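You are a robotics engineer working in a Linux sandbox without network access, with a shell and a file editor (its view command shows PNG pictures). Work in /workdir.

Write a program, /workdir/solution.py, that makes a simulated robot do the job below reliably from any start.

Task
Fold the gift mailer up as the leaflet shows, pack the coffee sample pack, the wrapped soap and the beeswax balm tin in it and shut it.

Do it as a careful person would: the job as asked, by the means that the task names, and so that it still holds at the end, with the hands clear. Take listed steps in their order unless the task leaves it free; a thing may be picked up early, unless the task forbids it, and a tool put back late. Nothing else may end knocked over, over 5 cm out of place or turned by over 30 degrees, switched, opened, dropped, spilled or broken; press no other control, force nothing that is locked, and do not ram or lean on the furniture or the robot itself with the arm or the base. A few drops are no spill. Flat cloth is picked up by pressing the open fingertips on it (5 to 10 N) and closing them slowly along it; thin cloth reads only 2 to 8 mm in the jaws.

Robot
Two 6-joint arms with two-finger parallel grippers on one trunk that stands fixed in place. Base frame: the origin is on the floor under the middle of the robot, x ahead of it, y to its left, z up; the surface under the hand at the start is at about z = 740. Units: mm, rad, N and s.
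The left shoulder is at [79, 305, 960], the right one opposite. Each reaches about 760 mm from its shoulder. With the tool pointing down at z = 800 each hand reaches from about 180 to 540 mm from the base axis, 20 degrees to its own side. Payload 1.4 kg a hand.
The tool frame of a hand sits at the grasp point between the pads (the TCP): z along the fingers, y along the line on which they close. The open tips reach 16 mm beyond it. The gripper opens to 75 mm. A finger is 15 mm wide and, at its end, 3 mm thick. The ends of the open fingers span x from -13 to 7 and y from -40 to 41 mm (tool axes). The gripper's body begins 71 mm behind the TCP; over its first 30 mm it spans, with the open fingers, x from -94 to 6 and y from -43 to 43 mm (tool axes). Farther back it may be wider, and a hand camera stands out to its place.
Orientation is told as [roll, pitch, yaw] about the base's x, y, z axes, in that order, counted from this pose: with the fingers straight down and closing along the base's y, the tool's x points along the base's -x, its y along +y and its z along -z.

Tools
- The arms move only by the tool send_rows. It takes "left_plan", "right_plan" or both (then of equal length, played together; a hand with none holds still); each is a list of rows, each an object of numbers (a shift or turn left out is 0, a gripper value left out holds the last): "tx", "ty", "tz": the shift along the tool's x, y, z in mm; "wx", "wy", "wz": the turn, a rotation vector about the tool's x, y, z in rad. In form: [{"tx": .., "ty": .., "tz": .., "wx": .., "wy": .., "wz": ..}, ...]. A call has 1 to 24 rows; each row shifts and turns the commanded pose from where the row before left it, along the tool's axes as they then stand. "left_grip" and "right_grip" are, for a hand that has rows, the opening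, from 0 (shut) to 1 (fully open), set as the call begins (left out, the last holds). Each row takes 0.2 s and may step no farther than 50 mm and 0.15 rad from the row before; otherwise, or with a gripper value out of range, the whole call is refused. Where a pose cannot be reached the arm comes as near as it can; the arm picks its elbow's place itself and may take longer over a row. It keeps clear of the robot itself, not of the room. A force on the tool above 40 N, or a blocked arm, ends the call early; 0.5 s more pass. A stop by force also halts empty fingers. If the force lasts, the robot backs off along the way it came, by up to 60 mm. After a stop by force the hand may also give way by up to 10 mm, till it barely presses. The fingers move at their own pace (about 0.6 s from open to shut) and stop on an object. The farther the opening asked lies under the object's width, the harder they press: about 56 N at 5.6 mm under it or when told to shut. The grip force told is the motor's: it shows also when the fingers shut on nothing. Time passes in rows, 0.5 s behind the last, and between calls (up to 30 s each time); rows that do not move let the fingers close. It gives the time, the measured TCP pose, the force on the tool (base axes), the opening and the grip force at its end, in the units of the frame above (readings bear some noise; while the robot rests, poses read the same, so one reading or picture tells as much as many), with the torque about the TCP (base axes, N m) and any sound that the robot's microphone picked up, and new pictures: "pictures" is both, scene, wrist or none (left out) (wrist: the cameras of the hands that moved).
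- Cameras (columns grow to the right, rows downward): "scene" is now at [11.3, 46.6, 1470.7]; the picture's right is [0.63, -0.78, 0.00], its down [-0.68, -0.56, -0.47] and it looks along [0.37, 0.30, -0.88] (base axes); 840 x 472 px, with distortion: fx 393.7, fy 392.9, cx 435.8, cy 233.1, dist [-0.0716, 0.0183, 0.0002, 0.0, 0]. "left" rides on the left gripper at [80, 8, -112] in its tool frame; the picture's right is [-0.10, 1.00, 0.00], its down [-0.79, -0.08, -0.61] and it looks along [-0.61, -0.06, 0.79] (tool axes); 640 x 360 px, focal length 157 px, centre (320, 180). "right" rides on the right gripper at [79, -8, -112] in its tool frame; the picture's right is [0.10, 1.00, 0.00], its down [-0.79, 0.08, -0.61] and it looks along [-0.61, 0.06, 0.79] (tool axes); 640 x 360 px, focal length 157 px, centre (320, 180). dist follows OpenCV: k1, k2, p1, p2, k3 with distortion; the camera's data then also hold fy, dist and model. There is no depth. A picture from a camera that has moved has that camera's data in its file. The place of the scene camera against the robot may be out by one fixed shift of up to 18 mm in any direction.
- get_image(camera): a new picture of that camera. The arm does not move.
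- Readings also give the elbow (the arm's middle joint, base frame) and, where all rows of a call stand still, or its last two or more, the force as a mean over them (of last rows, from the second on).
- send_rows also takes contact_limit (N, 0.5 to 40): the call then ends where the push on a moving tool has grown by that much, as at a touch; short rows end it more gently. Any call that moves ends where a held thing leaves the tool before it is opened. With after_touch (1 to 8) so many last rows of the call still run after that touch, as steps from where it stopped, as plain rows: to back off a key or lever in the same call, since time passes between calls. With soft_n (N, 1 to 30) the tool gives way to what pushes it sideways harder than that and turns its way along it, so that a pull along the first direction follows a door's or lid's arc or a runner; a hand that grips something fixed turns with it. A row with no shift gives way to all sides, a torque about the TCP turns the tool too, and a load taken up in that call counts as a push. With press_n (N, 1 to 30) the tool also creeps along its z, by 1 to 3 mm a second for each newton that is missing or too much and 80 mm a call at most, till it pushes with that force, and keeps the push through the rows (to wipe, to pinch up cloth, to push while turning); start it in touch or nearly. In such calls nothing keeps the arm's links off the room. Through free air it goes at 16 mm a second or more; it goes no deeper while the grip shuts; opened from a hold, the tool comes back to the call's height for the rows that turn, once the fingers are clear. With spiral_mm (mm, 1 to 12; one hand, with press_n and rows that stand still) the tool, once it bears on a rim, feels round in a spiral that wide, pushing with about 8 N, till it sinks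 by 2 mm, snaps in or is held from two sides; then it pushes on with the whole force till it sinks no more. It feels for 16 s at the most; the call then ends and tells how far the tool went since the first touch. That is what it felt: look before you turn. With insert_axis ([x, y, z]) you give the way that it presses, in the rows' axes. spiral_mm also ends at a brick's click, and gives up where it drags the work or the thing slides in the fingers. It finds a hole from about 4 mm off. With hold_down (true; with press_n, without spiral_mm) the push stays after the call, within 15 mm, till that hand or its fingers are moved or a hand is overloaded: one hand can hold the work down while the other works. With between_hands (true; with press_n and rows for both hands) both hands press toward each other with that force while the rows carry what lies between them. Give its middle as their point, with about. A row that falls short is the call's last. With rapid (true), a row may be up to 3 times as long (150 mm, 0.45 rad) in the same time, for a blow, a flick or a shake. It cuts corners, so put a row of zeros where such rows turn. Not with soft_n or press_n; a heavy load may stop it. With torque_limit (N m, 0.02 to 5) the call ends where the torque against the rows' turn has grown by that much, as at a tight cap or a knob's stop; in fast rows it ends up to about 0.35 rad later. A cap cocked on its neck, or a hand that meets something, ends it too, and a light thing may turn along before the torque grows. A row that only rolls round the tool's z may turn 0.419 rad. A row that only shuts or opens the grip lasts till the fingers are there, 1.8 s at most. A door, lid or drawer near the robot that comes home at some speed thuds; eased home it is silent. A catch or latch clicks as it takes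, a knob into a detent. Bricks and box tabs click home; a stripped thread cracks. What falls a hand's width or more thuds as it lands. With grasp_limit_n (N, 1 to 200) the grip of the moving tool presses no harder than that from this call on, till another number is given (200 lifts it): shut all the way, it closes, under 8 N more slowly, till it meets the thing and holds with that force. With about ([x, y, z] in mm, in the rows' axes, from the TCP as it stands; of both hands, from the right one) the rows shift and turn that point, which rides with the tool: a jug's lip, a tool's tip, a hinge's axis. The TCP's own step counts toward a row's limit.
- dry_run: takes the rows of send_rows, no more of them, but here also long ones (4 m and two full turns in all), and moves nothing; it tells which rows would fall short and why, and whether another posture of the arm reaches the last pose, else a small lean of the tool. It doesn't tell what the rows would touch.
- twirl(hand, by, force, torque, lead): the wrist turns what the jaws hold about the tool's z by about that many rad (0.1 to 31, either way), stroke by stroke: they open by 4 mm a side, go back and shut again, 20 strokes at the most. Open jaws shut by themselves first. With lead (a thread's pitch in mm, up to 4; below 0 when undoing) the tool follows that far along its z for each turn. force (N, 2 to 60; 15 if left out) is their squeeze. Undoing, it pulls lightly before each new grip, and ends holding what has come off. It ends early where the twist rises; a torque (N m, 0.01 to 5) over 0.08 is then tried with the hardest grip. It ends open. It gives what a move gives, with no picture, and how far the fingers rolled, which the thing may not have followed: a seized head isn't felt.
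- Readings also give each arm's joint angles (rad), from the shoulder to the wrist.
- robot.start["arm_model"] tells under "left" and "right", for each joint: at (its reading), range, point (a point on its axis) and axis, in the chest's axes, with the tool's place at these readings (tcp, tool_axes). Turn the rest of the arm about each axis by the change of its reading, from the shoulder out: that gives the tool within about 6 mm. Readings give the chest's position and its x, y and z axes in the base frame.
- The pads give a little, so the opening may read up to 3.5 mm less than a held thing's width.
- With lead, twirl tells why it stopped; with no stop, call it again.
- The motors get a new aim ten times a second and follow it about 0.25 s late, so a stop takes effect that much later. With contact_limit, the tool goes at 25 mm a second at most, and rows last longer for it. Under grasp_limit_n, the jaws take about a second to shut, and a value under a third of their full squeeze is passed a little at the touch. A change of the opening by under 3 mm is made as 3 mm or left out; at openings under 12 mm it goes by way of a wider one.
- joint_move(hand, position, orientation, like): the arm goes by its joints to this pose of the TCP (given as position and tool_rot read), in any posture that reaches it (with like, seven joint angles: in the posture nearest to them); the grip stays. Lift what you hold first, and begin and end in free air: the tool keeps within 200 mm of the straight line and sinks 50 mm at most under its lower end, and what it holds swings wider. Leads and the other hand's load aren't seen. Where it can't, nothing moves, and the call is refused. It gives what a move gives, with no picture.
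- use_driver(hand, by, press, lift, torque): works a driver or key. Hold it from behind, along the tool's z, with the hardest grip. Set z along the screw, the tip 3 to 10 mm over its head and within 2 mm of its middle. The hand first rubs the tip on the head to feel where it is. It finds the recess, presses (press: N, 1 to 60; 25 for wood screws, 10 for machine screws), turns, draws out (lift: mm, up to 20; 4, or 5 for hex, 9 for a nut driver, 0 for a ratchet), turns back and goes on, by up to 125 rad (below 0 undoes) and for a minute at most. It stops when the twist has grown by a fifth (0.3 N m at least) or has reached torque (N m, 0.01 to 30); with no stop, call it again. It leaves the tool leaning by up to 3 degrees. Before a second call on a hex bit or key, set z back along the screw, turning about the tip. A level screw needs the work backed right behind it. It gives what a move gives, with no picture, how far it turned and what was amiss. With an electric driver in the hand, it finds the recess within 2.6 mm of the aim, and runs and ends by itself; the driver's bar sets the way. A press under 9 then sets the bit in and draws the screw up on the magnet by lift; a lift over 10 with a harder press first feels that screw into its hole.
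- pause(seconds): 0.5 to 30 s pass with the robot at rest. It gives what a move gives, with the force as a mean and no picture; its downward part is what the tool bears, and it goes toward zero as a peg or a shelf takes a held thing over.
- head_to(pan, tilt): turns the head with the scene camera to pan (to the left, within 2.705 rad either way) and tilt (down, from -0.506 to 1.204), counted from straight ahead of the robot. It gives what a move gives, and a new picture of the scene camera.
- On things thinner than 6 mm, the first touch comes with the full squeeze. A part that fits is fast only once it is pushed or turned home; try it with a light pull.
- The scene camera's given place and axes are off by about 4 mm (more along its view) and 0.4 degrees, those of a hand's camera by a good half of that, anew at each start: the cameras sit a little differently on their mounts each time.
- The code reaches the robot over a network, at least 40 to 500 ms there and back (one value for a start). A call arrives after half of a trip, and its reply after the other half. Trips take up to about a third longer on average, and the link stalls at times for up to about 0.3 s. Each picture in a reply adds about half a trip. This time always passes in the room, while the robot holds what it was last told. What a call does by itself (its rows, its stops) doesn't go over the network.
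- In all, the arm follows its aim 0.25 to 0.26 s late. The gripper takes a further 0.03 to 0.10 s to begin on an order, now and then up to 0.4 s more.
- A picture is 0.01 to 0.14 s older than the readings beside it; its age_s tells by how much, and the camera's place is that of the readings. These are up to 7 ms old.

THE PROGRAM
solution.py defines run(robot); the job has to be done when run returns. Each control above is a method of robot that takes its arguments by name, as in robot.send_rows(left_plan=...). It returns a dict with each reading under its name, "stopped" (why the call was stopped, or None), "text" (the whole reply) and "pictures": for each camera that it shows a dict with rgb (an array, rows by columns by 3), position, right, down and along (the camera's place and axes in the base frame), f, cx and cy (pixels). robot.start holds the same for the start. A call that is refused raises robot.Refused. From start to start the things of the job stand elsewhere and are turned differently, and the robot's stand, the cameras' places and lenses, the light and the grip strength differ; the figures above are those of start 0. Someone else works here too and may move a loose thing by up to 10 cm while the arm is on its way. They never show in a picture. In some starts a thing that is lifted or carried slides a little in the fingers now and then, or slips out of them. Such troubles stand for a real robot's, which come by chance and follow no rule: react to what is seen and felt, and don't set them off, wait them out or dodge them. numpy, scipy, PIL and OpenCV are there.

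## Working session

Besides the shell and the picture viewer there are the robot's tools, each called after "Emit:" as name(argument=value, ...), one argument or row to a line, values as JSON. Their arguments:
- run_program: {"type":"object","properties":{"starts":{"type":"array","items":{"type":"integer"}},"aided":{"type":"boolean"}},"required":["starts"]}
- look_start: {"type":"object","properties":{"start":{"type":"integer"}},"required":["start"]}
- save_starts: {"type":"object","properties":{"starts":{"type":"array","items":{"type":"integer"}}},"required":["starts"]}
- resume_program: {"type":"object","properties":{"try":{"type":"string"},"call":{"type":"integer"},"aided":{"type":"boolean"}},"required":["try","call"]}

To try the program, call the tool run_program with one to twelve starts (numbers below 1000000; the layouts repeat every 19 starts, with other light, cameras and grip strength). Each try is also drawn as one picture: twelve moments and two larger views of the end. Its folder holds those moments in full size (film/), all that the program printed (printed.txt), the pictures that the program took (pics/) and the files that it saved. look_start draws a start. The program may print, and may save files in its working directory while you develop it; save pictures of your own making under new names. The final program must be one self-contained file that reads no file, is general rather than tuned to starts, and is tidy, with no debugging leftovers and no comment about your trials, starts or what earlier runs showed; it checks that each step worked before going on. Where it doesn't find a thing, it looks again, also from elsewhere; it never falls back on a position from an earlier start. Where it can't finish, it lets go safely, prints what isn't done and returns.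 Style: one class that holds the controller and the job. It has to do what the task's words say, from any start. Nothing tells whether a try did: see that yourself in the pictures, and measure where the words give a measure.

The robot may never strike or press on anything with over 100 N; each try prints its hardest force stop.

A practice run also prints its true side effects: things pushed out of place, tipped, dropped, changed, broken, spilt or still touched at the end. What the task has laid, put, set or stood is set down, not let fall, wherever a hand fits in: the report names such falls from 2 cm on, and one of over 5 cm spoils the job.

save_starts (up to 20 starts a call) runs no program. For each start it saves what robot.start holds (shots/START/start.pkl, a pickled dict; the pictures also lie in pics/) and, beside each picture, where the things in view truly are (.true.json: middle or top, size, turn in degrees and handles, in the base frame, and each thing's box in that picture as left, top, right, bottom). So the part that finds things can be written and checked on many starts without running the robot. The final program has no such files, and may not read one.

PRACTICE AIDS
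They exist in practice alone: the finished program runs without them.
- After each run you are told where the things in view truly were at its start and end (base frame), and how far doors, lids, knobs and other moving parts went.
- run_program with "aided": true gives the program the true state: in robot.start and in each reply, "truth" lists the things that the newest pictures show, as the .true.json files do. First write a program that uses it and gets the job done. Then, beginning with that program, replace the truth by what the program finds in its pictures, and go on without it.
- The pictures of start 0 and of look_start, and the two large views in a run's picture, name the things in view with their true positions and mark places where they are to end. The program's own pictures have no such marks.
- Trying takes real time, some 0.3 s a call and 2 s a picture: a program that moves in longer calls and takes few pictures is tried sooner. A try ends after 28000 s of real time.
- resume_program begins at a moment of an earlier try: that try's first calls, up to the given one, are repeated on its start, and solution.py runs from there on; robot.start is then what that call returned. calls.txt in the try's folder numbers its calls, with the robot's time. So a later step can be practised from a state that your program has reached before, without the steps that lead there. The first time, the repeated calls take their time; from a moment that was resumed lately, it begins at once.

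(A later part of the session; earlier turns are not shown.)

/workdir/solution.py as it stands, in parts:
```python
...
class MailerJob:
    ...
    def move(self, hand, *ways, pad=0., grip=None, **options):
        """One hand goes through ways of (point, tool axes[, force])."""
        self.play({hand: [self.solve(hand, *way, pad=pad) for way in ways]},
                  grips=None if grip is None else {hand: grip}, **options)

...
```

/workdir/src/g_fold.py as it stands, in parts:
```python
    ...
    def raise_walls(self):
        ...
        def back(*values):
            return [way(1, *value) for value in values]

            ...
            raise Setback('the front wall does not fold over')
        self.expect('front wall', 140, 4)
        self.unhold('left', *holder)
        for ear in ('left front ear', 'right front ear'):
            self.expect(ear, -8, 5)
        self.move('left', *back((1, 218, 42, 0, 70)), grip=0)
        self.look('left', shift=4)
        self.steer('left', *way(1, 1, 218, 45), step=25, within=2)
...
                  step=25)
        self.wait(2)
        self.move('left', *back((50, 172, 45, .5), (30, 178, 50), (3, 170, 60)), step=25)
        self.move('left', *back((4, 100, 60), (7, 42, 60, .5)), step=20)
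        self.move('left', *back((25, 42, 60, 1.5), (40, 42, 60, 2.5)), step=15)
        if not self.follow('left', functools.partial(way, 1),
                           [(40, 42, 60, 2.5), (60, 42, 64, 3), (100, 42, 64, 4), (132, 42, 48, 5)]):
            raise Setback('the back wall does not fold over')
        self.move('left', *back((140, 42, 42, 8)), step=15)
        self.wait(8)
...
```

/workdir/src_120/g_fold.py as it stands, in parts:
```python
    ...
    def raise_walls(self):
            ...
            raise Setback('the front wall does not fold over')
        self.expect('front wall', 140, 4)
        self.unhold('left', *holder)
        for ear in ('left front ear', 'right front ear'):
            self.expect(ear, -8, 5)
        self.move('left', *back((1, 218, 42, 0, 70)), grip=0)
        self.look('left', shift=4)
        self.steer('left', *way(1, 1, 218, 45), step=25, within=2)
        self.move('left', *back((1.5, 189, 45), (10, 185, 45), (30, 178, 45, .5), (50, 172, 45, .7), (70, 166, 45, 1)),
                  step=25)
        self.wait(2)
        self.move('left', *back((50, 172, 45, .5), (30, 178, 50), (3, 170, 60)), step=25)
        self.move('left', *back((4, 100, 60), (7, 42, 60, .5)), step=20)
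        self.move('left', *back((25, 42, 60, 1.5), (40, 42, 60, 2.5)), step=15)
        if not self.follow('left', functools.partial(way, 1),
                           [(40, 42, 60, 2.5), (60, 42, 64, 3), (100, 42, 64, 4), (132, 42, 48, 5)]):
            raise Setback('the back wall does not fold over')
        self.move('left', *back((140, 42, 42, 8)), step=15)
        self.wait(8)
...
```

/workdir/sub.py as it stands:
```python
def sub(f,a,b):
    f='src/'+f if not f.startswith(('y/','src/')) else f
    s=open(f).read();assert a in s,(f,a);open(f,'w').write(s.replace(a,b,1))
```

Emit:
resume_program(
  try="121_start3969",
  call=104,
  aided=true,
)

```text
start 3969: the program crashed; ended at 182 s after 13 calls; force stops 0; side effects: parcel box front is still touched; parcel box back is still touched; picture: runs/131_start3969/film.png
truly, at the start (base frame, mm): gift mailer middle [367.0, 133.0, 741.0], turned -81.0 degrees; coffee sample pack middle [437.0, -128.0, 756.0], turned -81.0 degrees; gift mailer inside top [371.0, 134.0, 743.0], turned -81.0 degrees; wrapped soap middle [351.0, -141.0, 756.0], turned -81.0 degrees; beeswax balm tin middle [279.0, -152.0, 756.0], turned -81.0 degrees; gift mailer front wall middle [293.0, 122.0, 741.0], turned to 0.0 degrees (shut 90.0, open 0.0); goods board middle [363.0, -139.0, 744.0], turned -81.0 degrees; gift mailer right front ear middle [310.0, 17.0, 741.0], turned to -0.0 degrees (shut 90.0, open 0.0); gift mailer right inner wall middle [393.0, -39.0, 741.0], turned to 0.0 degrees (shut 90.0, open 0.0); gift mailer right outer wall middle [384.0, 19.0, 741.0], turned to -0.0 degrees (shut 90.0, open 0.0); gift mailer left front ear middle [278.0, 227.0, 741.0], turned to -0.0 degrees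 (shut 90.0, open 0.0); gift mailer back wall middle [442.0, 144.0, 741.0], turned to -0.0 degrees (shut 90.0, open 0.0); gift mailer right wall top middle [389.0, -10.0, 741.0], turned to -0.0 degrees (shut 90.0, open 0.0); gift mailer left outer wall middle [349.0, 247.0, 741.0], turned to -0.0 degrees (shut 90.0, open 0.0); gift mailer right back ear middle [456.0, 39.0, 741.0], turned to 0.0 degrees (shut 90.0, open 0.0); gift mailer left wall top middle [345.0, 276.0, 741.0], turned to -0.0 degrees (shut 90.0, open 0.0)
truly, at the end (base frame, mm): gift mailer middle [374.0, 164.0, 741.0], turned 4.0 degrees; coffee sample pack middle [437.0, -128.0, 756.0], turned -81.0 degrees; gift mailer inside top [373.0, 168.0, 743.0], turned 4.0 degrees; wrapped soap middle [351.0, -141.0, 756.0], turned -81.0 degrees; beeswax balm tin middle [279.0, -152.0, 756.0], turned -81.0 degrees; gift mailer front wall middle [375.0, 137.0, 757.0], turned to 144.5 degrees (shut 90.0, open 0.0); gift mailer lid middle [367.0, 268.0, 826.0], turned to 1.1 degrees (shut 90.0, open 0.0); gift mailer back wall middle [370.0, 228.0, 764.0], turned to 56.6 degrees (shut 90.0, open 0.0); gift mailer right lid wing middle [463.0, 274.0, 826.0], turned to 0.1 degrees (shut 90.0, open 0.0); gift mailer right front ear middle [481.0, 139.0, 761.0], turned to -17.2 degrees (shut 90.0, open 0.0); gift mailer right back ear middle [475.0, 234.0, 762.0], turned to 0.1 degrees (shut 90.0, open 0.0); gift mailer right outer wall middle [488.0, 172.0, 742.0], turned to 0.1 degrees (shut 90.0, open 0.0); gift mailer tuck flap middle [365.0, 295.0, 889.0], turned to 26.1 degrees (shut 90.0, open 0.0); gift mailer right wall top middle [518.0, 174.0, 742.0], turned to -0.0 degrees (shut 90.0, open 0.0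); gift mailer left lid wing middle [271.0, 262.0, 826.0], turned to 0.1 degrees (shut 90.0, open 0.0); gift mailer left front ear middle [271.0, 125.0, 761.0], turned to -17.2 degrees (shut 90.0, open 0.0)
truly, parts that move: gift mailer front wall turns from 90 (shut) to 0 (open) degrees: 0 at the start, 0 to 144.5 on the way, 144.5 at the end; gift mailer right front ear turns from 90 (shut) to 0 (open) degrees: -0 at the start, -17.2 to -0 on the way, -17.2 at the end; gift mailer right inner wall turns from 90 (shut) to 0 (open) degrees: 0 at the start, 0 to 0 on the way, -0 at the end; gift mailer right outer wall turns from 90 (shut) to 0 (open) degrees: -0 at the start, -0 to 0.1 on the way, 0.1 at the end; gift mailer left front ear turns from 90 (shut) to 0 (open) degrees: -0 at the start, -17.2 to -0 on the way, -17.2 at the end; gift mailer back wall turns from 90 (shut) to 0 (open) degrees: -0 at the start, -0 to 61.9 on the way, 56.6 at the end; gift mailer right wall top turns from 90 (shut) to 0 (open) degrees: -0 at the start, -0 to -0 on the way, -0 at the end; gift mailer left outer wall turns from 90 (shut) to 0 (open) degrees: -0 at the start, -0 to -0 on the way, 0 at the end
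[ 28.  95. 158.] [369. 172.   6.] fw=142 bw=62 l=12 tf=32
[ 30. 202.  11.] [369. 172.   6.] fw=142 bw=29 l=1 tf=26
[43. 88. 34.] [374. 165.   4.] fw=144 bw=42 l=5 tf=26
[36. 68. 43.] [374. 164.   4.] fw=144 bw=57 l=1 tf=26
```

```bash
cd /workdir && cp solution_120.py solution.py
```

```text
(no output)
```

```bash
cd /workdir && python - <<'E'
from sub import sub
sub('g_fold.py', """        self.move('left', *back((1.5, 189, 45), (10, 185, 45), (30, 178, 45, .5), (50, 172, 45, .7), (70, 166, 45, 1)),
                  step=25)
""", """        # The finger slides well under the tuck flap before it rises: an edge caught on its very tip would buckle the lid.
        self.move('left', *back((1.5, 177, 45), (10, 175, 45), (30, 173, 45, .5), (50, 170, 45, .7), (70, 165, 45, 1)),
                  step=25)
""")
E
cat src/[a-z]_*.py > solution.py; python lint.py; diff solution_120.py solution.py; cp solution.py solution_132.py
```

```text
unused def __init__
unused def __getitem__
unused import numpy
[]
longest 136
1324c1324,1325
<         self.move('left', *back((1.5, 189, 45), (10, 185, 45), (30, 178, 45, .5), (50, 172, 45, .7), (70, 166, 45, 1)),
---
>         # The finger slides well under the tuck flap before it rises: an edge caught on its very tip would buckle the lid.
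>         self.move('left', *back((1.5, 177, 45), (10, 175, 45), (30, 173, 45, .5), (50, 170, 45, .7), (70, 165, 45, 1)),
```

Emit:
run_program(
  starts=[5717,5719,5740,5761,5783,5804,5825,5846,5867,5889],
  aided=false,
)

```text
start 5717: the program ran to its end; ended at 1040 s after 666 calls; force stops 0; side effects: none; picture: runs/132_start5717/film.png
truly, at the start (base frame, mm): gift mailer middle [367.0, 133.0, 741.0], turned -81.0 degrees; coffee sample pack middle [437.0, -128.0, 756.0], turned -81.0 degrees; gift mailer inside top [371.0, 134.0, 743.0], turned -81.0 degrees; wrapped soap middle [351.0, -141.0, 756.0], turned -81.0 degrees; beeswax balm tin middle [279.0, -152.0, 756.0], turned -81.0 degrees; gift mailer front wall middle [293.0, 122.0, 741.0], turned to 0.0 degrees (shut 90.0, open 0.0); gift mailer right front ear middle [310.0, 17.0, 741.0], turned to -0.0 degrees (shut 90.0, open 0.0); gift mailer left front ear middle [278.0, 227.0, 741.0], turned to -0.0 degrees (shut 90.0, open 0.0); gift mailer right outer wall middle [384.0, 19.0, 741.0], turned to -0.0 degrees (shut 90.0, open 0.0); gift mailer left outer wall middle [349.0, 247.0, 741.0], turned to -0.0 degrees (shut 90.0, open 0.0); gift mailer back wall middle [442.0, 144.0, 741.0], turned to -0.0 degrees (shut 90.0, open 0.0); gift mailer right wall top middle [389.0, -10.0, 741.0], turned to -0.0 degrees (shut 90.0, open 0.0); gift mailer left wall top middle [345.0, 276.0, 741.0], turned to -0.0 degrees (shut 90.0, open 0.0); gift mailer right back ear middle [456.0, 39.0, 741.0], turned to 0.0 degrees (shut 90.0, open 0.0); gift mailer left back ear middle [424.0, 249.0, 741.0], turned to 0.0 degrees (shut 90.0, open 0.0); gift mailer right inner wall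 middle [393.0, -39.0, 741.0], turned to 0.0 degrees (shut 90.0, open 0.0)
truly, at the end (base frame, mm): gift mailer inside top [403.0, 87.0, 743.0], turned -84.0 degrees; gift mailer right wall top middle [409.0, 2.0, 795.0], turned to 84.6 degrees (shut 90.0, open 0.0); gift mailer right lid wing middle [409.0, 10.0, 773.0], turned to 88.8 degrees (shut 90.0, open 0.0); gift mailer right outer wall middle [409.0, -2.0, 768.0], turned to 89.5 degrees (shut 90.0, open 0.0); gift mailer right inner wall middle [408.0, 5.0, 769.0], turned to 94.6 degrees (shut 90.0, open 0.0); gift mailer lid middle [400.0, 86.0, 792.0], turned to 91.5 degrees (shut 90.0, open 0.0); goods board middle [363.0, -139.0, 744.0], turned -81.0 degrees; gift mailer front wall middle [350.0, 81.0, 768.0], turned to 89.2 degrees (shut 90.0, open 0.0); gift mailer back wall middle [447.0, 92.0, 768.0], turned to 91.3 degrees (shut 90.0, open 0.0); gift mailer left wall top middle [390.0, 171.0, 795.0], turned to 83.1 degrees (shut 90.0, open 0.0); gift mailer left inner wall middle [390.0, 167.0, 770.0], turned to 96.0 degrees (shut 90.0, open 0.0); gift mailer left outer wall middle [389.0, 174.0, 768.0], turned to 89.5 degrees (shut 90.0, open 0.0); checked napkin middle [527.0, 671.0, 765.0], its own corners [[496.0, 674.0, 741.0], [556.0, 598.0, 745.0], [602.0, 674.0, 779.0], [438.0, 703.0, 742.0]], 20% lying open; mailer leaflet middle [718.0, 17.0, 873.0], turned -85.0 degrees; yellow t-shirt middle [537.0, -385.0, 773.0], its own corners (two of the hem, then the upper outer ends) [[540.0, -451.0, 741.0], [542.0, -395.0, 741.0], [635.0, -357.0, 741.0], [459.0, -443.0, 746.0]], the middle of its top edge [543.0, -303.0, 742.0], 20% lying open
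truly, parts that move: gift mailer front wall turns from 90 (shut) to 0 (open) degrees: 0 at the start, 0 to 145.5 on the way, 89.2 at the end; gift mailer right front ear turns from 90 (shut) to 0 (open) degrees: -0 at the start, -20.7 to 150.4 on the way, 89.4 at the end; gift mailer left front ear turns from 90 (shut) to 0 (open) degrees: -0 at the start, -20.7 to 151.2 on the way, 89.4 at the end; gift mailer right outer wall turns from 90 (shut) to 0 (open) degrees: -0 at the start, -0 to 90.5 on the way, 89.5 at the end; gift mailer left outer wall turns from 90 (shut) to 0 (open) degrees: -0 at the start, -0 to 90.5 on the way, 89.5 at the end; gift mailer back wall turns from 90 (shut) to 0 (open) degrees: -0 at the start, -0.1 to 137.9 on the way, 91.3 at the end; gift mailer right wall top turns from 90 (shut) to 0 (open) degrees: -0 at the start, -0 to 99.4 on the way, 84.6 at the end; gift mailer left wall top turns from 90 (shut) to 0 (open) degrees: -0 at the start, -0 to 99.2 on the way, 83.1 at the end
Could not prise up the front wall this time: the edge of the front wall is not in the fingers.
The mailer is folded, packed and shut.

start 5719: the program ran to its end; ended at 1250 s after 849 calls; force stops 0; side effects: none; picture: runs/132_start5719/film.png
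truly, at the start (base frame, mm): gift mailer middle [357.0, 313.0, 741.0], turned 51.0 degrees; coffee sample pack middle [448.0, -82.0, 756.0], turned -168.0 degrees; gift mailer inside top [354.0, 316.0, 743.0], turned 51.0 degrees; wrapped soap middle [430.0, 3.0, 756.0], turned -168.0 degrees; beeswax balm tin middle [414.0, 74.0, 756.0], turned -168.0 degrees; gift mailer back wall middle [299.0, 361.0, 741.0], turned to -0.0 degrees (shut 90.0, open 0.0); gift mailer left back ear middle [233.0, 278.0, 741.0], turned to 0.0 degrees (shut 90.0, open 0.0); gift mailer left outer wall middle [284.0, 224.0, 741.0], turned to -0.0 degrees (shut 90.0, open 0.0); gift mailer left lid wing middle [181.0, 334.0, 741.0], turned to 0.0 degrees (shut 90.0, open 0.0); gift mailer lid middle [242.0, 408.0, 741.0], turned to -0.0 degrees (shut 90.0, open 0.0); gift mailer left wall top middle [265.0, 201.0, 741.0], turned to -0.0 degrees (shut 90.0, open 0.0); gift mailer left inner wall middle [247.0, 179.0, 741.0], turned to -0.0 degrees (shut 90.0, open 0.0); gift mailer front wall middle [415.0, 265.0, 741.0], turned to 0.0 degrees (shut 90.0, open 0.0); gift mailer left front ear middle [347.0, 184.0, 741.0], turned to -0.0 degrees (shut 90.0, open 0.0); gift mailer right back ear middle [367.0, 442.0, 741.0], turned to 0.0 degrees (shut 90.0, open 0.0); gift mailer tuck flap middle [188.0, 453.0, 741.0], turned to -0.0 degrees (shut 90.0, open 0.0)
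truly, at the end (base frame, mm): gift mailer left wall top middle [384.0, 355.0, 795.0], turned to 82.2 degrees (shut 90.0, open 0.0); gift mailer left lid wing middle [385.0, 346.0, 776.0], turned to 91.6 degrees (shut 90.0, open 0.0); gift mailer left outer wall middle [383.0, 358.0, 768.0], turned to 89.5 degrees (shut 90.0, open 0.0); gift mailer left inner wall middle [384.0, 351.0, 770.0], turned to 97.0 degrees (shut 90.0, open 0.0); goods board middle [426.0, -13.0, 744.0], turned -168.0 degrees; gift mailer lid middle [395.0, 270.0, 795.0], turned to 88.4 degrees (shut 90.0, open 0.0); gift mailer tuck flap middle [348.0, 264.0, 772.0], turned to 91.2 degrees (shut 90.0, open 0.0); gift mailer front wall middle [345.0, 264.0, 768.0], turned to 89.3 degrees (shut 90.0, open 0.0); gift mailer right wall top middle [404.0, 186.0, 795.0], turned to 84.6 degrees (shut 90.0, open 0.0); gift mailer right lid wing middle [403.0, 193.0, 776.0], turned to 88.8 degrees (shut 90.0, open 0.0); gift mailer right outer wall middle [405.0, 182.0, 768.0], turned to 89.5 degrees (shut 90.0, open 0.0); gift mailer right inner wall middle [404.0, 189.0, 769.0], turned to 94.6 degrees (shut 90.0, open 0.0); yellow t-shirt middle [537.0, -285.0, 773.0], its own corners (two of the hem, then the upper outer ends) [[540.0, -351.0, 741.0], [542.0, -295.0, 741.0], [635.0, -257.0, 741.0], [459.0, -343.0, 746.0]], the middle of its top edge [543.0, -203.0, 742.0], 20% lying open; checked napkin middle [527.0, 771.0, 765.0], its own corners [[496.0, 774.0, 741.0], [556.0, 698.0, 745.0], [602.0, 774.0, 779.0], [438.0, 803.0, 742.0]], 20% lying open; mailer leaflet middle [707.0, 165.0, 873.0], turned -82.0 degrees
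truly, parts that move: gift mailer back wall turns from 90 (shut) to 0 (open) degrees: -0 at the start, -0 to 136.4 on the way, 91.3 at the end; gift mailer left back ear turns from 90 (shut) to 0 (open) degrees: 0 at the start, -2.5 to 140.8 on the way, 89.4 at the end; gift mailer left outer wall turns from 90 (shut) to 0 (open) degrees: -0 at the start, -0 to 90.5 on the way, 89.5 at the end; gift mailer left lid wing turns from 90 (shut) to 0 (open) degrees: 0 at the start, -0.4 to 158.7 on the way, 91.6 at the end; gift mailer lid turns from 90 (shut) to 0 (open) degrees: -0 at the start, -1.8 to 91.5 on the way, 88.4 at the end; gift mailer left wall top turns from 90 (shut) to 0 (open) degrees: -0 at the start, -0 to 98.6 on the way, 82.2 at the end; gift mailer left inner wall turns from 90 (shut) to 0 (open) degrees: -0 at the start, -0 to 108.6 on the way, 97 at the end; gift mailer front wall turns from 90 (shut) to 0 (open) degrees: 0 at the start, 0 to 143.1 on the way, 89.3 at the end
The mailer is folded, packed and shut.

start 5740: the program ran to its end; ended at 1034 s after 698 calls; force stops 1, the hardest at 40 N; side effects: none; picture: runs/132_start5740/film.png
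truly, at the start (base frame, mm): gift mailer middle [369.0, 198.0, 741.0], turned -104.0 degrees; coffee sample pack middle [403.0, -112.0, 756.0], turned -2.0 degrees; gift mailer inside top [373.0, 197.0, 743.0], turned -104.0 degrees; wrapped soap middle [400.0, -199.0, 756.0], turned -2.0 degrees; beeswax balm tin middle [398.0, -272.0, 756.0], turned -2.0 degrees; gift mailer front wall middle [296.0, 216.0, 741.0], turned to 0.0 degrees (shut 90.0, open 0.0); gift mailer back wall middle [443.0, 180.0, 741.0], turned to -0.0 degrees (shut 90.0, open 0.0); gift mailer right outer wall middle [342.0, 86.0, 741.0], turned to -0.0 degrees (shut 90.0, open 0.0); gift mailer right front ear middle [272.0, 113.0, 741.0], turned to -0.0 degrees (shut 90.0, open 0.0); gift mailer left outer wall middle [397.0, 310.0, 741.0], turned to -0.0 degrees (shut 90.0, open 0.0); gift mailer left front ear middle [323.0, 319.0, 741.0], turned to -0.0 degrees (shut 90.0, open 0.0); gift mailer right back ear middle [416.0, 77.0, 741.0], turned to 0.0 degrees (shut 90.0, open 0.0); gift mailer right wall top middle [335.0, 58.0, 741.0], turned to -0.0 degrees (shut 90.0, open 0.0); gift mailer left back ear middle [467.0, 283.0, 741.0], turned to 0.0 degrees (shut 90.0, open 0.0); gift mailer left wall top middle [404.0, 339.0, 741.0], turned to -0.0 degrees (shut 90.0, open 0.0); gift mailer right inner wall middle [328.0, 29.0, 741.0], turned to 0.0 degrees (shut 90.0, open 0.0)
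truly, at the end (base frame, mm): gift mailer right wall top middle [429.0, 9.0, 795.0], turned to 84.6 degrees (shut 90.0, open 0.0); gift mailer right lid wing middle [429.0, 16.0, 773.0], turned to 88.8 degrees (shut 90.0, open 0.0); gift mailer right outer wall middle [429.0, 5.0, 768.0], turned to 89.5 degrees (shut 90.0, open 0.0); gift mailer right inner wall middle [428.0, 12.0, 769.0], turned to 94.6 degrees (shut 90.0, open 0.0); gift mailer lid middle [420.0, 93.0, 792.0], turned to 91.4 degrees (shut 90.0, open 0.0); goods board middle [400.0, -187.0, 744.0], turned -2.0 degrees; gift mailer front wall middle [371.0, 88.0, 768.0], turned to 89.1 degrees (shut 90.0, open 0.0); gift mailer back wall middle [468.0, 98.0, 768.0], turned to 91.3 degrees (shut 90.0, open 0.0); gift mailer left wall top middle [411.0, 178.0, 795.0], turned to 86.1 degrees (shut 90.0, open 0.0); gift mailer left inner wall middle [412.0, 174.0, 769.0], turned to 93.2 degrees (shut 90.0, open 0.0); gift mailer left outer wall middle [411.0, 181.0, 768.0], turned to 89.5 degrees (shut 90.0, open 0.0); checked napkin middle [577.0, 671.0, 765.0], its own corners [[546.0, 674.0, 741.0], [606.0, 598.0, 745.0], [652.0, 674.0, 779.0], [488.0, 703.0, 742.0]], 20% lying open; yellow t-shirt middle [587.0, -385.0, 773.0], its own corners (two of the hem, then the upper outer ends) [[590.0, -451.0, 741.0], [592.0, -395.0, 741.0], [685.0, -357.0, 741.0], [509.0, -443.0, 746.0]], the middle of its top edge [593.0, -303.0, 742.0], 20% lying open
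truly, parts that move: gift mailer front wall turns from 90 (shut) to 0 (open) degrees: 0 at the start, 0 to 145.1 on the way, 89.1 at the end; gift mailer back wall turns from 90 (shut) to 0 (open) degrees: -0 at the start, -0 to 136.2 on the way, 91.3 at the end; gift mailer right outer wall turns from 90 (shut) to 0 (open) degrees: -0 at the start, -0 to 90.5 on the way, 89.5 at the end; gift mailer right front ear turns from 90 (shut) to 0 (open) degrees: -0 at the start, -19.5 to 152.7 on the way, 89.4 at the end; gift mailer left outer wall turns from 90 (shut) to 0 (open) degrees: -0 at the start, -0 to 90.5 on the way, 89.5 at the end; gift mailer left front ear turns from 90 (shut) to 0 (open) degrees: -0 at the start, -19.5 to 155.8 on the way, 89.4 at the end; gift mailer right back ear turns from 90 (shut) to 0 (open) degrees: 0 at the start, -2.4 to 141 on the way, 89.4 at the end; gift mailer right wall top turns from 90 (shut) to 0 (open) degrees: -0 at the start, -0 to 99 on the way, 84.6 at the end
The mailer is folded, packed and shut.

start 5761: the program ran to its end; ended at 1215 s after 713 calls; force stops 0; side effects: none; picture: runs/132_start5761/film.png
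truly, at the start (base frame, mm): gift mailer middle [348.0, 231.0, 741.0], turned -36.0 degrees; coffee sample pack middle [321.0, -233.0, 756.0], turned -178.0 degrees; gift mailer inside top [351.0, 234.0, 743.0], turned -36.0 degrees; wrapped soap middle [318.0, -146.0, 756.0], turned -178.0 degrees; beeswax balm tin middle [316.0, -73.0, 756.0], turned -178.0 degrees; gift mailer front wall middle [304.0, 170.0, 741.0], turned to 0.0 degrees (shut 90.0, open 0.0); gift mailer back wall middle [393.0, 292.0, 741.0], turned to -0.0 degrees (shut 90.0, open 0.0); gift mailer right front ear middle [390.0, 108.0, 741.0], turned to -0.0 degrees (shut 90.0, open 0.0); goods board middle [319.0, -158.0, 744.0], turned -178.0 degrees; gift mailer right outer wall middle [441.0, 163.0, 741.0], turned to -0.0 degrees (shut 90.0, open 0.0); gift mailer left front ear middle [219.0, 234.0, 741.0], turned to -0.0 degrees (shut 90.0, open 0.0); gift mailer left outer wall middle [256.0, 299.0, 741.0], turned to -0.0 degrees (shut 90.0, open 0.0); gift mailer right wall top middle [465.0, 145.0, 741.0], turned to -0.0 degrees (shut 90.0, open 0.0); gift mailer right back ear middle [478.0, 228.0, 741.0], turned to 0.0 degrees (shut 90.0, open 0.0); gift mailer left wall top middle [232.0, 316.0, 741.0], turned to -0.0 degrees (shut 90.0, open 0.0); gift mailer left back ear middle [307.0, 353.0, 741.0], turned to 0.0 degrees (shut 90.0, open 0.0)
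truly, at the end (base frame, mm): gift mailer inside top [389.0, 106.0, 743.0], turned -86.0 degrees; gift mailer right wall top middle [392.0, 21.0, 795.0], turned to 80.0 degrees (shut 90.0, open 0.0); gift mailer right lid wing middle [392.0, 31.0, 773.0], turned to 95.2 degrees (shut 90.0, open 0.0); gift mailer right outer wall middle [392.0, 17.0, 768.0], turned to 89.6 degrees (shut 90.0, open 0.0); gift mailer right inner wall middle [391.0, 25.0, 770.0], turned to 99.1 degrees (shut 90.0, open 0.0); gift mailer lid middle [385.0, 106.0, 792.0], turned to 91.5 degrees (shut 90.0, open 0.0); goods board middle [319.0, -158.0, 744.0], turned -178.0 degrees; gift mailer front wall middle [336.0, 102.0, 768.0], turned to 89.2 degrees (shut 90.0, open 0.0); gift mailer tuck flap middle [339.0, 102.0, 767.0], turned to 88.0 degrees (shut 90.0, open 0.0); gift mailer back wall middle [433.0, 109.0, 768.0], turned to 91.3 degrees (shut 90.0, open 0.0); gift mailer left wall top middle [379.0, 191.0, 795.0], turned to 82.1 degrees (shut 90.0, open 0.0); gift mailer left inner wall middle [379.0, 187.0, 770.0], turned to 97.0 degrees (shut 90.0, open 0.0); gift mailer left outer wall middle [378.0, 194.0, 768.0], turned to 89.5 degrees (shut 90.0, open 0.0); yellow t-shirt middle [487.0, -335.0, 773.0], its own corners (two of the hem, then the upper outer ends) [[490.0, -401.0, 741.0], [492.0, -345.0, 741.0], [585.0, -307.0, 741.0], [409.0, -393.0, 746.0]], the middle of its top edge [493.0, -253.0, 742.0], 20% lying open; checked napkin middle [477.0, 721.0, 765.0], its own corners [[446.0, 724.0, 741.0], [506.0, 648.0, 745.0], [552.0, 724.0, 779.0], [388.0, 753.0, 742.0]], 20% lying open; mailer leaflet middle [664.0, 253.0, 873.0], turned -106.0 degrees
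truly, parts that move: gift mailer front wall turns from 90 (shut) to 0 (open) degrees: 0 at the start, 0 to 147 on the way, 89.2 at the end; gift mailer back wall turns from 90 (shut) to 0 (open) degrees: -0 at the start, -0 to 137.4 on the way, 91.3 at the end; gift mailer right front ear turns from 90 (shut) to 0 (open) degrees: -0 at the start, -24.9 to 163.3 on the way, 89.4 at the end; gift mailer right outer wall turns from 90 (shut) to 0 (open) degrees: -0 at the start, -0 to 90.5 on the way, 89.6 at the end; gift mailer left front ear turns from 90 (shut) to 0 (open) degrees: -0 at the start, -24.9 to 157.8 on the way, 89.4 at the end; gift mailer left outer wall turns from 90 (shut) to 0 (open) degrees: -0 at the start, -0 to 90.5 on the way, 89.5 at the end; gift mailer right wall top turns from 90 (shut) to 0 (open) degrees: -0 at the start, -0 to 98.8 on the way, 80 at the end; gift mailer right back ear turns from 90 (shut) to 0 (open) degrees: 0 at the start, -4 to 139 on the way, 89.4 at the end
The mailer is folded, packed and shut.

start 5783: the program ran to its end; ended at 1059 s after 641 calls; force stops 0; side effects: none; picture: runs/132_start5783/film.png
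truly, at the start (base frame, mm): gift mailer middle [397.0, 146.0, 741.0], turned -27.0 degrees; coffee sample pack middle [616.0, -164.0, 756.0], turned -118.0 degrees; gift mailer inside top [398.0, 149.0, 743.0], turned -27.0 degrees; wrapped soap middle [539.0, -123.0, 756.0], turned -118.0 degrees; beeswax balm tin middle [475.0, -89.0, 756.0], turned -118.0 degrees; gift mailer left outer wall middle [294.0, 197.0, 741.0], turned to -0.0 degrees (shut 90.0, open 0.0); gift mailer back wall middle [431.0, 213.0, 741.0], turned to -0.0 degrees (shut 90.0, open 0.0); gift mailer left back ear middle [335.0, 259.0, 741.0], turned to 0.0 degrees (shut 90.0, open 0.0); gift mailer left wall top middle [267.0, 211.0, 741.0], turned to -0.0 degrees (shut 90.0, open 0.0); gift mailer front wall middle [363.0, 78.0, 741.0], turned to 0.0 degrees (shut 90.0, open 0.0); gift mailer left front ear middle [269.0, 127.0, 741.0], turned to -0.0 degrees (shut 90.0, open 0.0); gift mailer left inner wall middle [241.0, 224.0, 741.0], turned to -0.0 degrees (shut 90.0, open 0.0); gift mailer left lid wing middle [378.0, 323.0, 741.0], turned to 0.0 degrees (shut 90.0, open 0.0); gift mailer lid middle [464.0, 279.0, 741.0], turned to -0.0 degrees (shut 90.0, open 0.0); gift mailer right outer wall middle [499.0, 94.0, 741.0], turned to -0.0 degrees (shut 90.0, open 0.0); gift mailer right back ear middle [525.0, 164.0, 741.0], turned to 0.0 degrees (shut 90.0, open 0.0)
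truly, at the end (base frame, mm): gift mailer right wall top middle [420.0, 17.0, 795.0], turned to 83.7 degrees (shut 90.0, open 0.0); gift mailer right outer wall middle [420.0, 14.0, 768.0], turned to 89.5 degrees (shut 90.0, open 0.0); gift mailer right lid wing middle [420.0, 28.0, 773.0], turned to 97.8 degrees (shut 90.0, open 0.0); gift mailer right inner wall middle [420.0, 21.0, 770.0], turned to 95.4 degrees (shut 90.0, open 0.0); gift mailer lid middle [416.0, 102.0, 792.0], turned to 91.5 degrees (shut 90.0, open 0.0); gift mailer front wall middle [367.0, 100.0, 768.0], turned to 89.2 degrees (shut 90.0, open 0.0); goods board middle [549.0, -129.0, 744.0], turned -118.0 degrees; gift mailer left wall top middle [412.0, 188.0, 794.0], turned to 94.8 degrees (shut 90.0, open 0.0); gift mailer left outer wall middle [412.0, 191.0, 768.0], turned to 89.5 degrees (shut 90.0, open 0.0); gift mailer left inner wall middle [412.0, 184.0, 768.0], turned to 84.4 degrees (shut 90.0, open 0.0); yellow t-shirt middle [637.0, -335.0, 773.0], its own corners (two of the hem, then the upper outer ends) [[640.0, -401.0, 741.0], [642.0, -345.0, 741.0], [735.0, -307.0, 741.0], [559.0, -393.0, 746.0]], the middle of its top edge [643.0, -253.0, 742.0], 20% lying open
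truly, parts that move: gift mailer left outer wall turns from 90 (shut) to 0 (open) degrees: -0 at the start, -0 to 90.5 on the way, 89.5 at the end; gift mailer back wall turns from 90 (shut) to 0 (open) degrees: -0 at the start, -0 to 136.9 on the way, 91.3 at the end; gift mailer left back ear turns from 90 (shut) to 0 (open) degrees: 0 at the start, -1.2 to 150.8 on the way, 89.4 at the end; gift mailer left wall top turns from 90 (shut) to 0 (open) degrees: -0 at the start, -0 to 98.7 on the way, 94.8 at the end; gift mailer front wall turns from 90 (shut) to 0 (open) degrees: 0 at the start, 0 to 143.8 on the way, 89.2 at the end; gift mailer left front ear turns from 90 (shut) to 0 (open) degrees: -0 at the start, -16.5 to 151 on the way, 89.4 at the end; gift mailer left inner wall turns from 90 (shut) to 0 (open) degrees: -0 at the start, -0 to 109.7 on the way, 84.4 at the end; gift mailer left lid wing turns from 90 (shut) to 0 (open) degrees: 0 at the start, -0.5 to 162.6 on the way, 94.7 at the end
The mailer is folded, packed and shut.

start 5804: the program ran to its end; ended at 1017 s after 686 calls; force stops 0; side effects: none; picture: runs/132_start5804/film.png
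truly, at the start (base frame, mm): gift mailer middle [406.0, 116.0, 741.0], turned -103.0 degrees; coffee sample pack middle [467.0, -207.0, 756.0], turned -117.0 degrees; gift mailer inside top [410.0, 115.0, 743.0], turned -103.0 degrees; wrapped soap middle [390.0, -167.0, 756.0], turned -117.0 degrees; beeswax balm tin middle [325.0, -134.0, 756.0], turned -117.0 degrees; goods board middle [400.0, -173.0, 744.0], turned -117.0 degrees; gift mailer right inner wall middle [368.0, -54.0, 741.0], turned to 0.0 degrees (shut 90.0, open 0.0); gift mailer right front ear middle [310.0, 29.0, 741.0], turned to -0.0 degrees (shut 90.0, open 0.0); gift mailer front wall middle [332.0, 132.0, 741.0], turned to 0.0 degrees (shut 90.0, open 0.0); gift mailer right wall top middle [374.0, -26.0, 741.0], turned to -0.0 degrees (shut 90.0, open 0.0); gift mailer right outer wall middle [381.0, 4.0, 741.0], turned to -0.0 degrees (shut 90.0, open 0.0); gift mailer right back ear middle [455.0, -4.0, 741.0], turned to 0.0 degrees (shut 90.0, open 0.0); gift mailer left front ear middle [357.0, 235.0, 741.0], turned to -0.0 degrees (shut 90.0, open 0.0); gift mailer right lid wing middle [531.0, -11.0, 741.0], turned to 0.0 degrees (shut 90.0, open 0.0); gift mailer back wall middle [480.0, 99.0, 741.0], turned to -0.0 degrees (shut 90.0, open 0.0); gift mailer left outer wall middle [431.0, 228.0, 741.0], turned to -0.0 degrees (shut 90.0, open 0.0)
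truly, at the end (base frame, mm): gift mailer right wall top middle [418.0, 13.0, 795.0], turned to 82.7 degrees (shut 90.0, open 0.0); gift mailer right lid wing middle [419.0, 23.0, 773.0], turned to 94.6 degrees (shut 90.0, open 0.0); gift mailer right outer wall middle [419.0, 10.0, 768.0], turned to 89.5 degrees (shut 90.0, open 0.0); gift mailer right inner wall middle [418.0, 17.0, 770.0], turned to 96.4 degrees (shut 90.0, open 0.0); gift mailer lid middle [413.0, 98.0, 792.0], turned to 91.4 degrees (shut 90.0, open 0.0); goods board middle [400.0, -173.0, 744.0], turned -117.0 degrees; gift mailer front wall middle [363.0, 95.0, 768.0], turned to 89.2 degrees (shut 90.0, open 0.0); gift mailer left wall top middle [407.0, 183.0, 794.0], turned to 94.9 degrees (shut 90.0, open 0.0); gift mailer left inner wall middle [407.0, 179.0, 768.0], turned to 84.3 degrees (shut 90.0, open 0.0); gift mailer left outer wall middle [407.0, 187.0, 768.0], turned to 89.5 degrees (shut 90.0, open 0.0); checked napkin middle [527.0, 671.0, 765.0], its own corners [[496.0, 674.0, 741.0], [556.0, 598.0, 745.0], [602.0, 674.0, 779.0], [438.0, 703.0, 742.0]], 20% lying open; yellow t-shirt middle [537.0, -385.0, 773.0], its own corners (two of the hem, then the upper outer ends) [[540.0, -451.0, 741.0], [542.0, -395.0, 741.0], [635.0, -357.0, 741.0], [459.0, -443.0, 746.0]], the middle of its top edge [543.0, -303.0, 742.0], 20% lying open; mailer leaflet middle [759.0, 90.0, 873.0], turned -107.0 degrees
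truly, parts that move: gift mailer right inner wall turns from 90 (shut) to 0 (open) degrees: 0 at the start, 0 to 108.2 on the way, 96.4 at the end; gift mailer right front ear turns from 90 (shut) to 0 (open) degrees: -0 at the start, -13.6 to 151 on the way, 89.4 at the end; gift mailer front wall turns from 90 (shut) to 0 (open) degrees: 0 at the start, 0 to 142.9 on the way, 89.2 at the end; gift mailer right wall top turns from 90 (shut) to 0 (open) degrees: -0 at the start, -0 to 98.5 on the way, 82.7 at the end; gift mailer right outer wall turns from 90 (shut) to 0 (open) degrees: -0 at the start, -0 to 90.5 on the way, 89.5 at the end; gift mailer right back ear turns from 90 (shut) to 0 (open) degrees: 0 at the start, -4.2 to 144.7 on the way, 89.4 at the end; gift mailer left front ear turns from 90 (shut) to 0 (open) degrees: -0 at the start, -13.6 to 155.3 on the way, 89.4 at the end; gift mailer right lid wing turns from 90 (shut) to 0 (open) degrees: 0 at the start, -1.1 to 163.4 on the way, 94.6 at the end
The mailer is folded, packed and shut.

start 5825: the program ran to its end; ended at 1449 s after 762 calls; force stops 0; side effects: none; picture: runs/132_start5825/film.png
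truly, at the start (base frame, mm): gift mailer middle [392.0, 343.0, 741.0], turned -86.0 degrees; coffee sample pack middle [495.0, -70.0, 756.0], turned 128.0 degrees; gift mailer inside top [396.0, 343.0, 743.0], turned -86.0 degrees; wrapped soap middle [563.0, -17.0, 756.0], turned 128.0 degrees; beeswax balm tin middle [621.0, 28.0, 756.0], turned 128.0 degrees; gift mailer right front ear middle [325.0, 232.0, 741.0], turned to -0.0 degrees (shut 90.0, open 0.0); gift mailer front wall middle [317.0, 338.0, 741.0], turned to 0.0 degrees (shut 90.0, open 0.0); gift mailer right outer wall middle [399.0, 228.0, 741.0], turned to -0.0 degrees (shut 90.0, open 0.0); gift mailer right wall top middle [401.0, 198.0, 741.0], turned to -0.0 degrees (shut 90.0, open 0.0); gift mailer right inner wall middle [403.0, 169.0, 741.0], turned to 0.0 degrees (shut 90.0, open 0.0); gift mailer left front ear middle [311.0, 444.0, 741.0], turned to -0.0 degrees (shut 90.0, open 0.0); gift mailer right back ear middle [472.0, 242.0, 741.0], turned to 0.0 degrees (shut 90.0, open 0.0); gift mailer back wall middle [467.0, 347.0, 741.0], turned to -0.0 degrees (shut 90.0, open 0.0); gift mailer left outer wall middle [385.0, 457.0, 741.0], turned to -0.0 degrees (shut 90.0, open 0.0); gift mailer left wall top middle [383.0, 487.0, 741.0], turned to -0.0 degrees (shut 90.0, open 0.0); gift mailer left back ear middle [459.0, 453.0, 741.0], turned to 0.0 degrees (shut 90.0, open 0.0)
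truly, at the end (base frame, mm): gift mailer right wall top middle [414.0, 39.0, 795.0], turned to 80.3 degrees (shut 90.0, open 0.0); gift mailer right lid wing middle [411.0, 48.0, 779.0], turned to 93.6 degrees (shut 90.0, open 0.0); gift mailer right outer wall middle [414.0, 36.0, 768.0], turned to 89.5 degrees (shut 90.0, open 0.0); gift mailer right inner wall middle [413.0, 43.0, 770.0], turned to 98.8 degrees (shut 90.0, open 0.0); gift mailer lid middle [401.0, 123.0, 798.0], turned to 84.2 degrees (shut 90.0, open 0.0); gift mailer tuck flap middle [355.0, 116.0, 779.0], turned to 94.8 degrees (shut 90.0, open 0.0); gift mailer front wall middle [352.0, 115.0, 768.0], turned to 89.2 degrees (shut 90.0, open 0.0); gift mailer left wall top middle [387.0, 207.0, 794.0], turned to 94.8 degrees (shut 90.0, open 0.0); goods board middle [554.0, -24.0, 744.0], turned 128.0 degrees; gift mailer left outer wall middle [387.0, 211.0, 768.0], turned to 89.5 degrees (shut 90.0, open 0.0); gift mailer left lid wing middle [387.0, 199.0, 779.0], turned to 88.8 degrees (shut 90.0, open 0.0); gift mailer left inner wall middle [388.0, 204.0, 768.0], turned to 84.4 degrees (shut 90.0, open 0.0); yellow t-shirt middle [637.0, -285.0, 773.0], its own corners (two of the hem, then the upper outer ends) [[640.0, -351.0, 741.0], [642.0, -295.0, 741.0], [735.0, -257.0, 741.0], [559.0, -343.0, 746.0]], the middle of its top edge [643.0, -203.0, 742.0], 20% lying open
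truly, parts that move: gift mailer right front ear turns from 90 (shut) to 0 (open) degrees: -0 at the start, -10.6 to 150.8 on the way, 89.4 at the end; gift mailer front wall turns from 90 (shut) to 0 (open) degrees: 0 at the start, 0 to 141.5 on the way, 89.2 at the end; gift mailer right outer wall turns from 90 (shut) to 0 (open) degrees: -0 at the start, -0 to 90.5 on the way, 89.5 at the end; gift mailer right wall top turns from 90 (shut) to 0 (open) degrees: -0 at the start, -0.1 to 98.9 on the way, 80.3 at the end; gift mailer right inner wall turns from 90 (shut) to 0 (open) degrees: 0 at the start, -0.2 to 106.6 on the way, 98.8 at the end; gift mailer left front ear turns from 90 (shut) to 0 (open) degrees: -0 at the start, -10.6 to 153.2 on the way, 89.4 at the end; gift mailer right back ear turns from 90 (shut) to 0 (open) degrees: 0 at the start, -1.3 to 140.5 on the way, 89.4 at the end; gift mailer back wall turns from 90 (shut) to 0 (open) degrees: -0 at the start, -0 to 135.3 on the way, 91.2 at the end
The mailer is folded, packed and shut.

start 5846: the program ran to its end; ended at 1402 s after 719 calls; force stops 0; side effects: none; picture: runs/132_start5846/film.png
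truly, at the start (base frame, mm): gift mailer middle [391.0, 23.0, 741.0], turned -49.0 degrees; coffee sample pack middle [307.0, -287.0, 756.0], turned 91.0 degrees; gift mailer inside top [394.0, 25.0, 743.0], turned -49.0 degrees; wrapped soap middle [394.0, -285.0, 756.0], turned 91.0 degrees; beeswax balm tin middle [467.0, -283.0, 756.0], turned 91.0 degrees; gift mailer left front ear middle [266.0, 54.0, 741.0], turned to -0.0 degrees (shut 90.0, open 0.0); gift mailer left outer wall middle [316.0, 109.0, 741.0], turned to -0.0 degrees (shut 90.0, open 0.0); goods board middle [382.0, -285.0, 744.0], turned 91.0 degrees; gift mailer front wall middle [335.0, -27.0, 741.0], turned to 0.0 degrees (shut 90.0, open 0.0); gift mailer left wall top middle [296.0, 132.0, 741.0], turned to -0.0 degrees (shut 90.0, open 0.0); gift mailer left inner wall middle [277.0, 154.0, 741.0], turned to -0.0 degrees (shut 90.0, open 0.0); gift mailer left back ear middle [378.0, 151.0, 741.0], turned to 0.0 degrees (shut 90.0, open 0.0); gift mailer right front ear middle [405.0, -106.0, 741.0], turned to -0.0 degrees (shut 90.0, open 0.0); gift mailer back wall middle [449.0, 72.0, 741.0], turned to -0.0 degrees (shut 90.0, open 0.0); gift mailer right outer wall middle [467.0, -64.0, 741.0], turned to -0.0 degrees (shut 90.0, open 0.0); gift mailer left lid wing middle [441.0, 194.0, 741.0], turned to 0.0 degrees (shut 90.0, open 0.0)
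truly, at the end (base frame, mm): gift mailer right wall top middle [424.0, 8.0, 795.0], turned to 81.7 degrees (shut 90.0, open 0.0); gift mailer right outer wall middle [424.0, 4.0, 768.0], turned to 89.5 degrees (shut 90.0, open 0.0); gift mailer right lid wing middle [424.0, 18.0, 773.0], turned to 97.3 degrees (shut 90.0, open 0.0); gift mailer right inner wall middle [424.0, 11.0, 770.0], turned to 97.4 degrees (shut 90.0, open 0.0); gift mailer lid middle [418.0, 93.0, 792.0], turned to 91.5 degrees (shut 90.0, open 0.0); gift mailer front wall middle [369.0, 89.0, 768.0], turned to 89.2 degrees (shut 90.0, open 0.0); gift mailer back wall middle [466.0, 96.0, 768.0], turned to 91.3 degrees (shut 90.0, open 0.0); gift mailer left wall top middle [411.0, 178.0, 795.0], turned to 86.4 degrees (shut 90.0, open 0.0); goods board middle [382.0, -285.0, 744.0], turned 91.0 degrees; gift mailer left inner wall middle [412.0, 174.0, 769.0], turned to 92.8 degrees (shut 90.0, open 0.0); checked napkin middle [577.0, 571.0, 765.0], its own corners [[546.0, 574.0, 741.0], [606.0, 498.0, 745.0], [652.0, 574.0, 779.0], [488.0, 603.0, 742.0]], 20% lying open; gift mailer left outer wall middle [411.0, 181.0, 768.0], turned to 89.5 degrees (shut 90.0, open 0.0)
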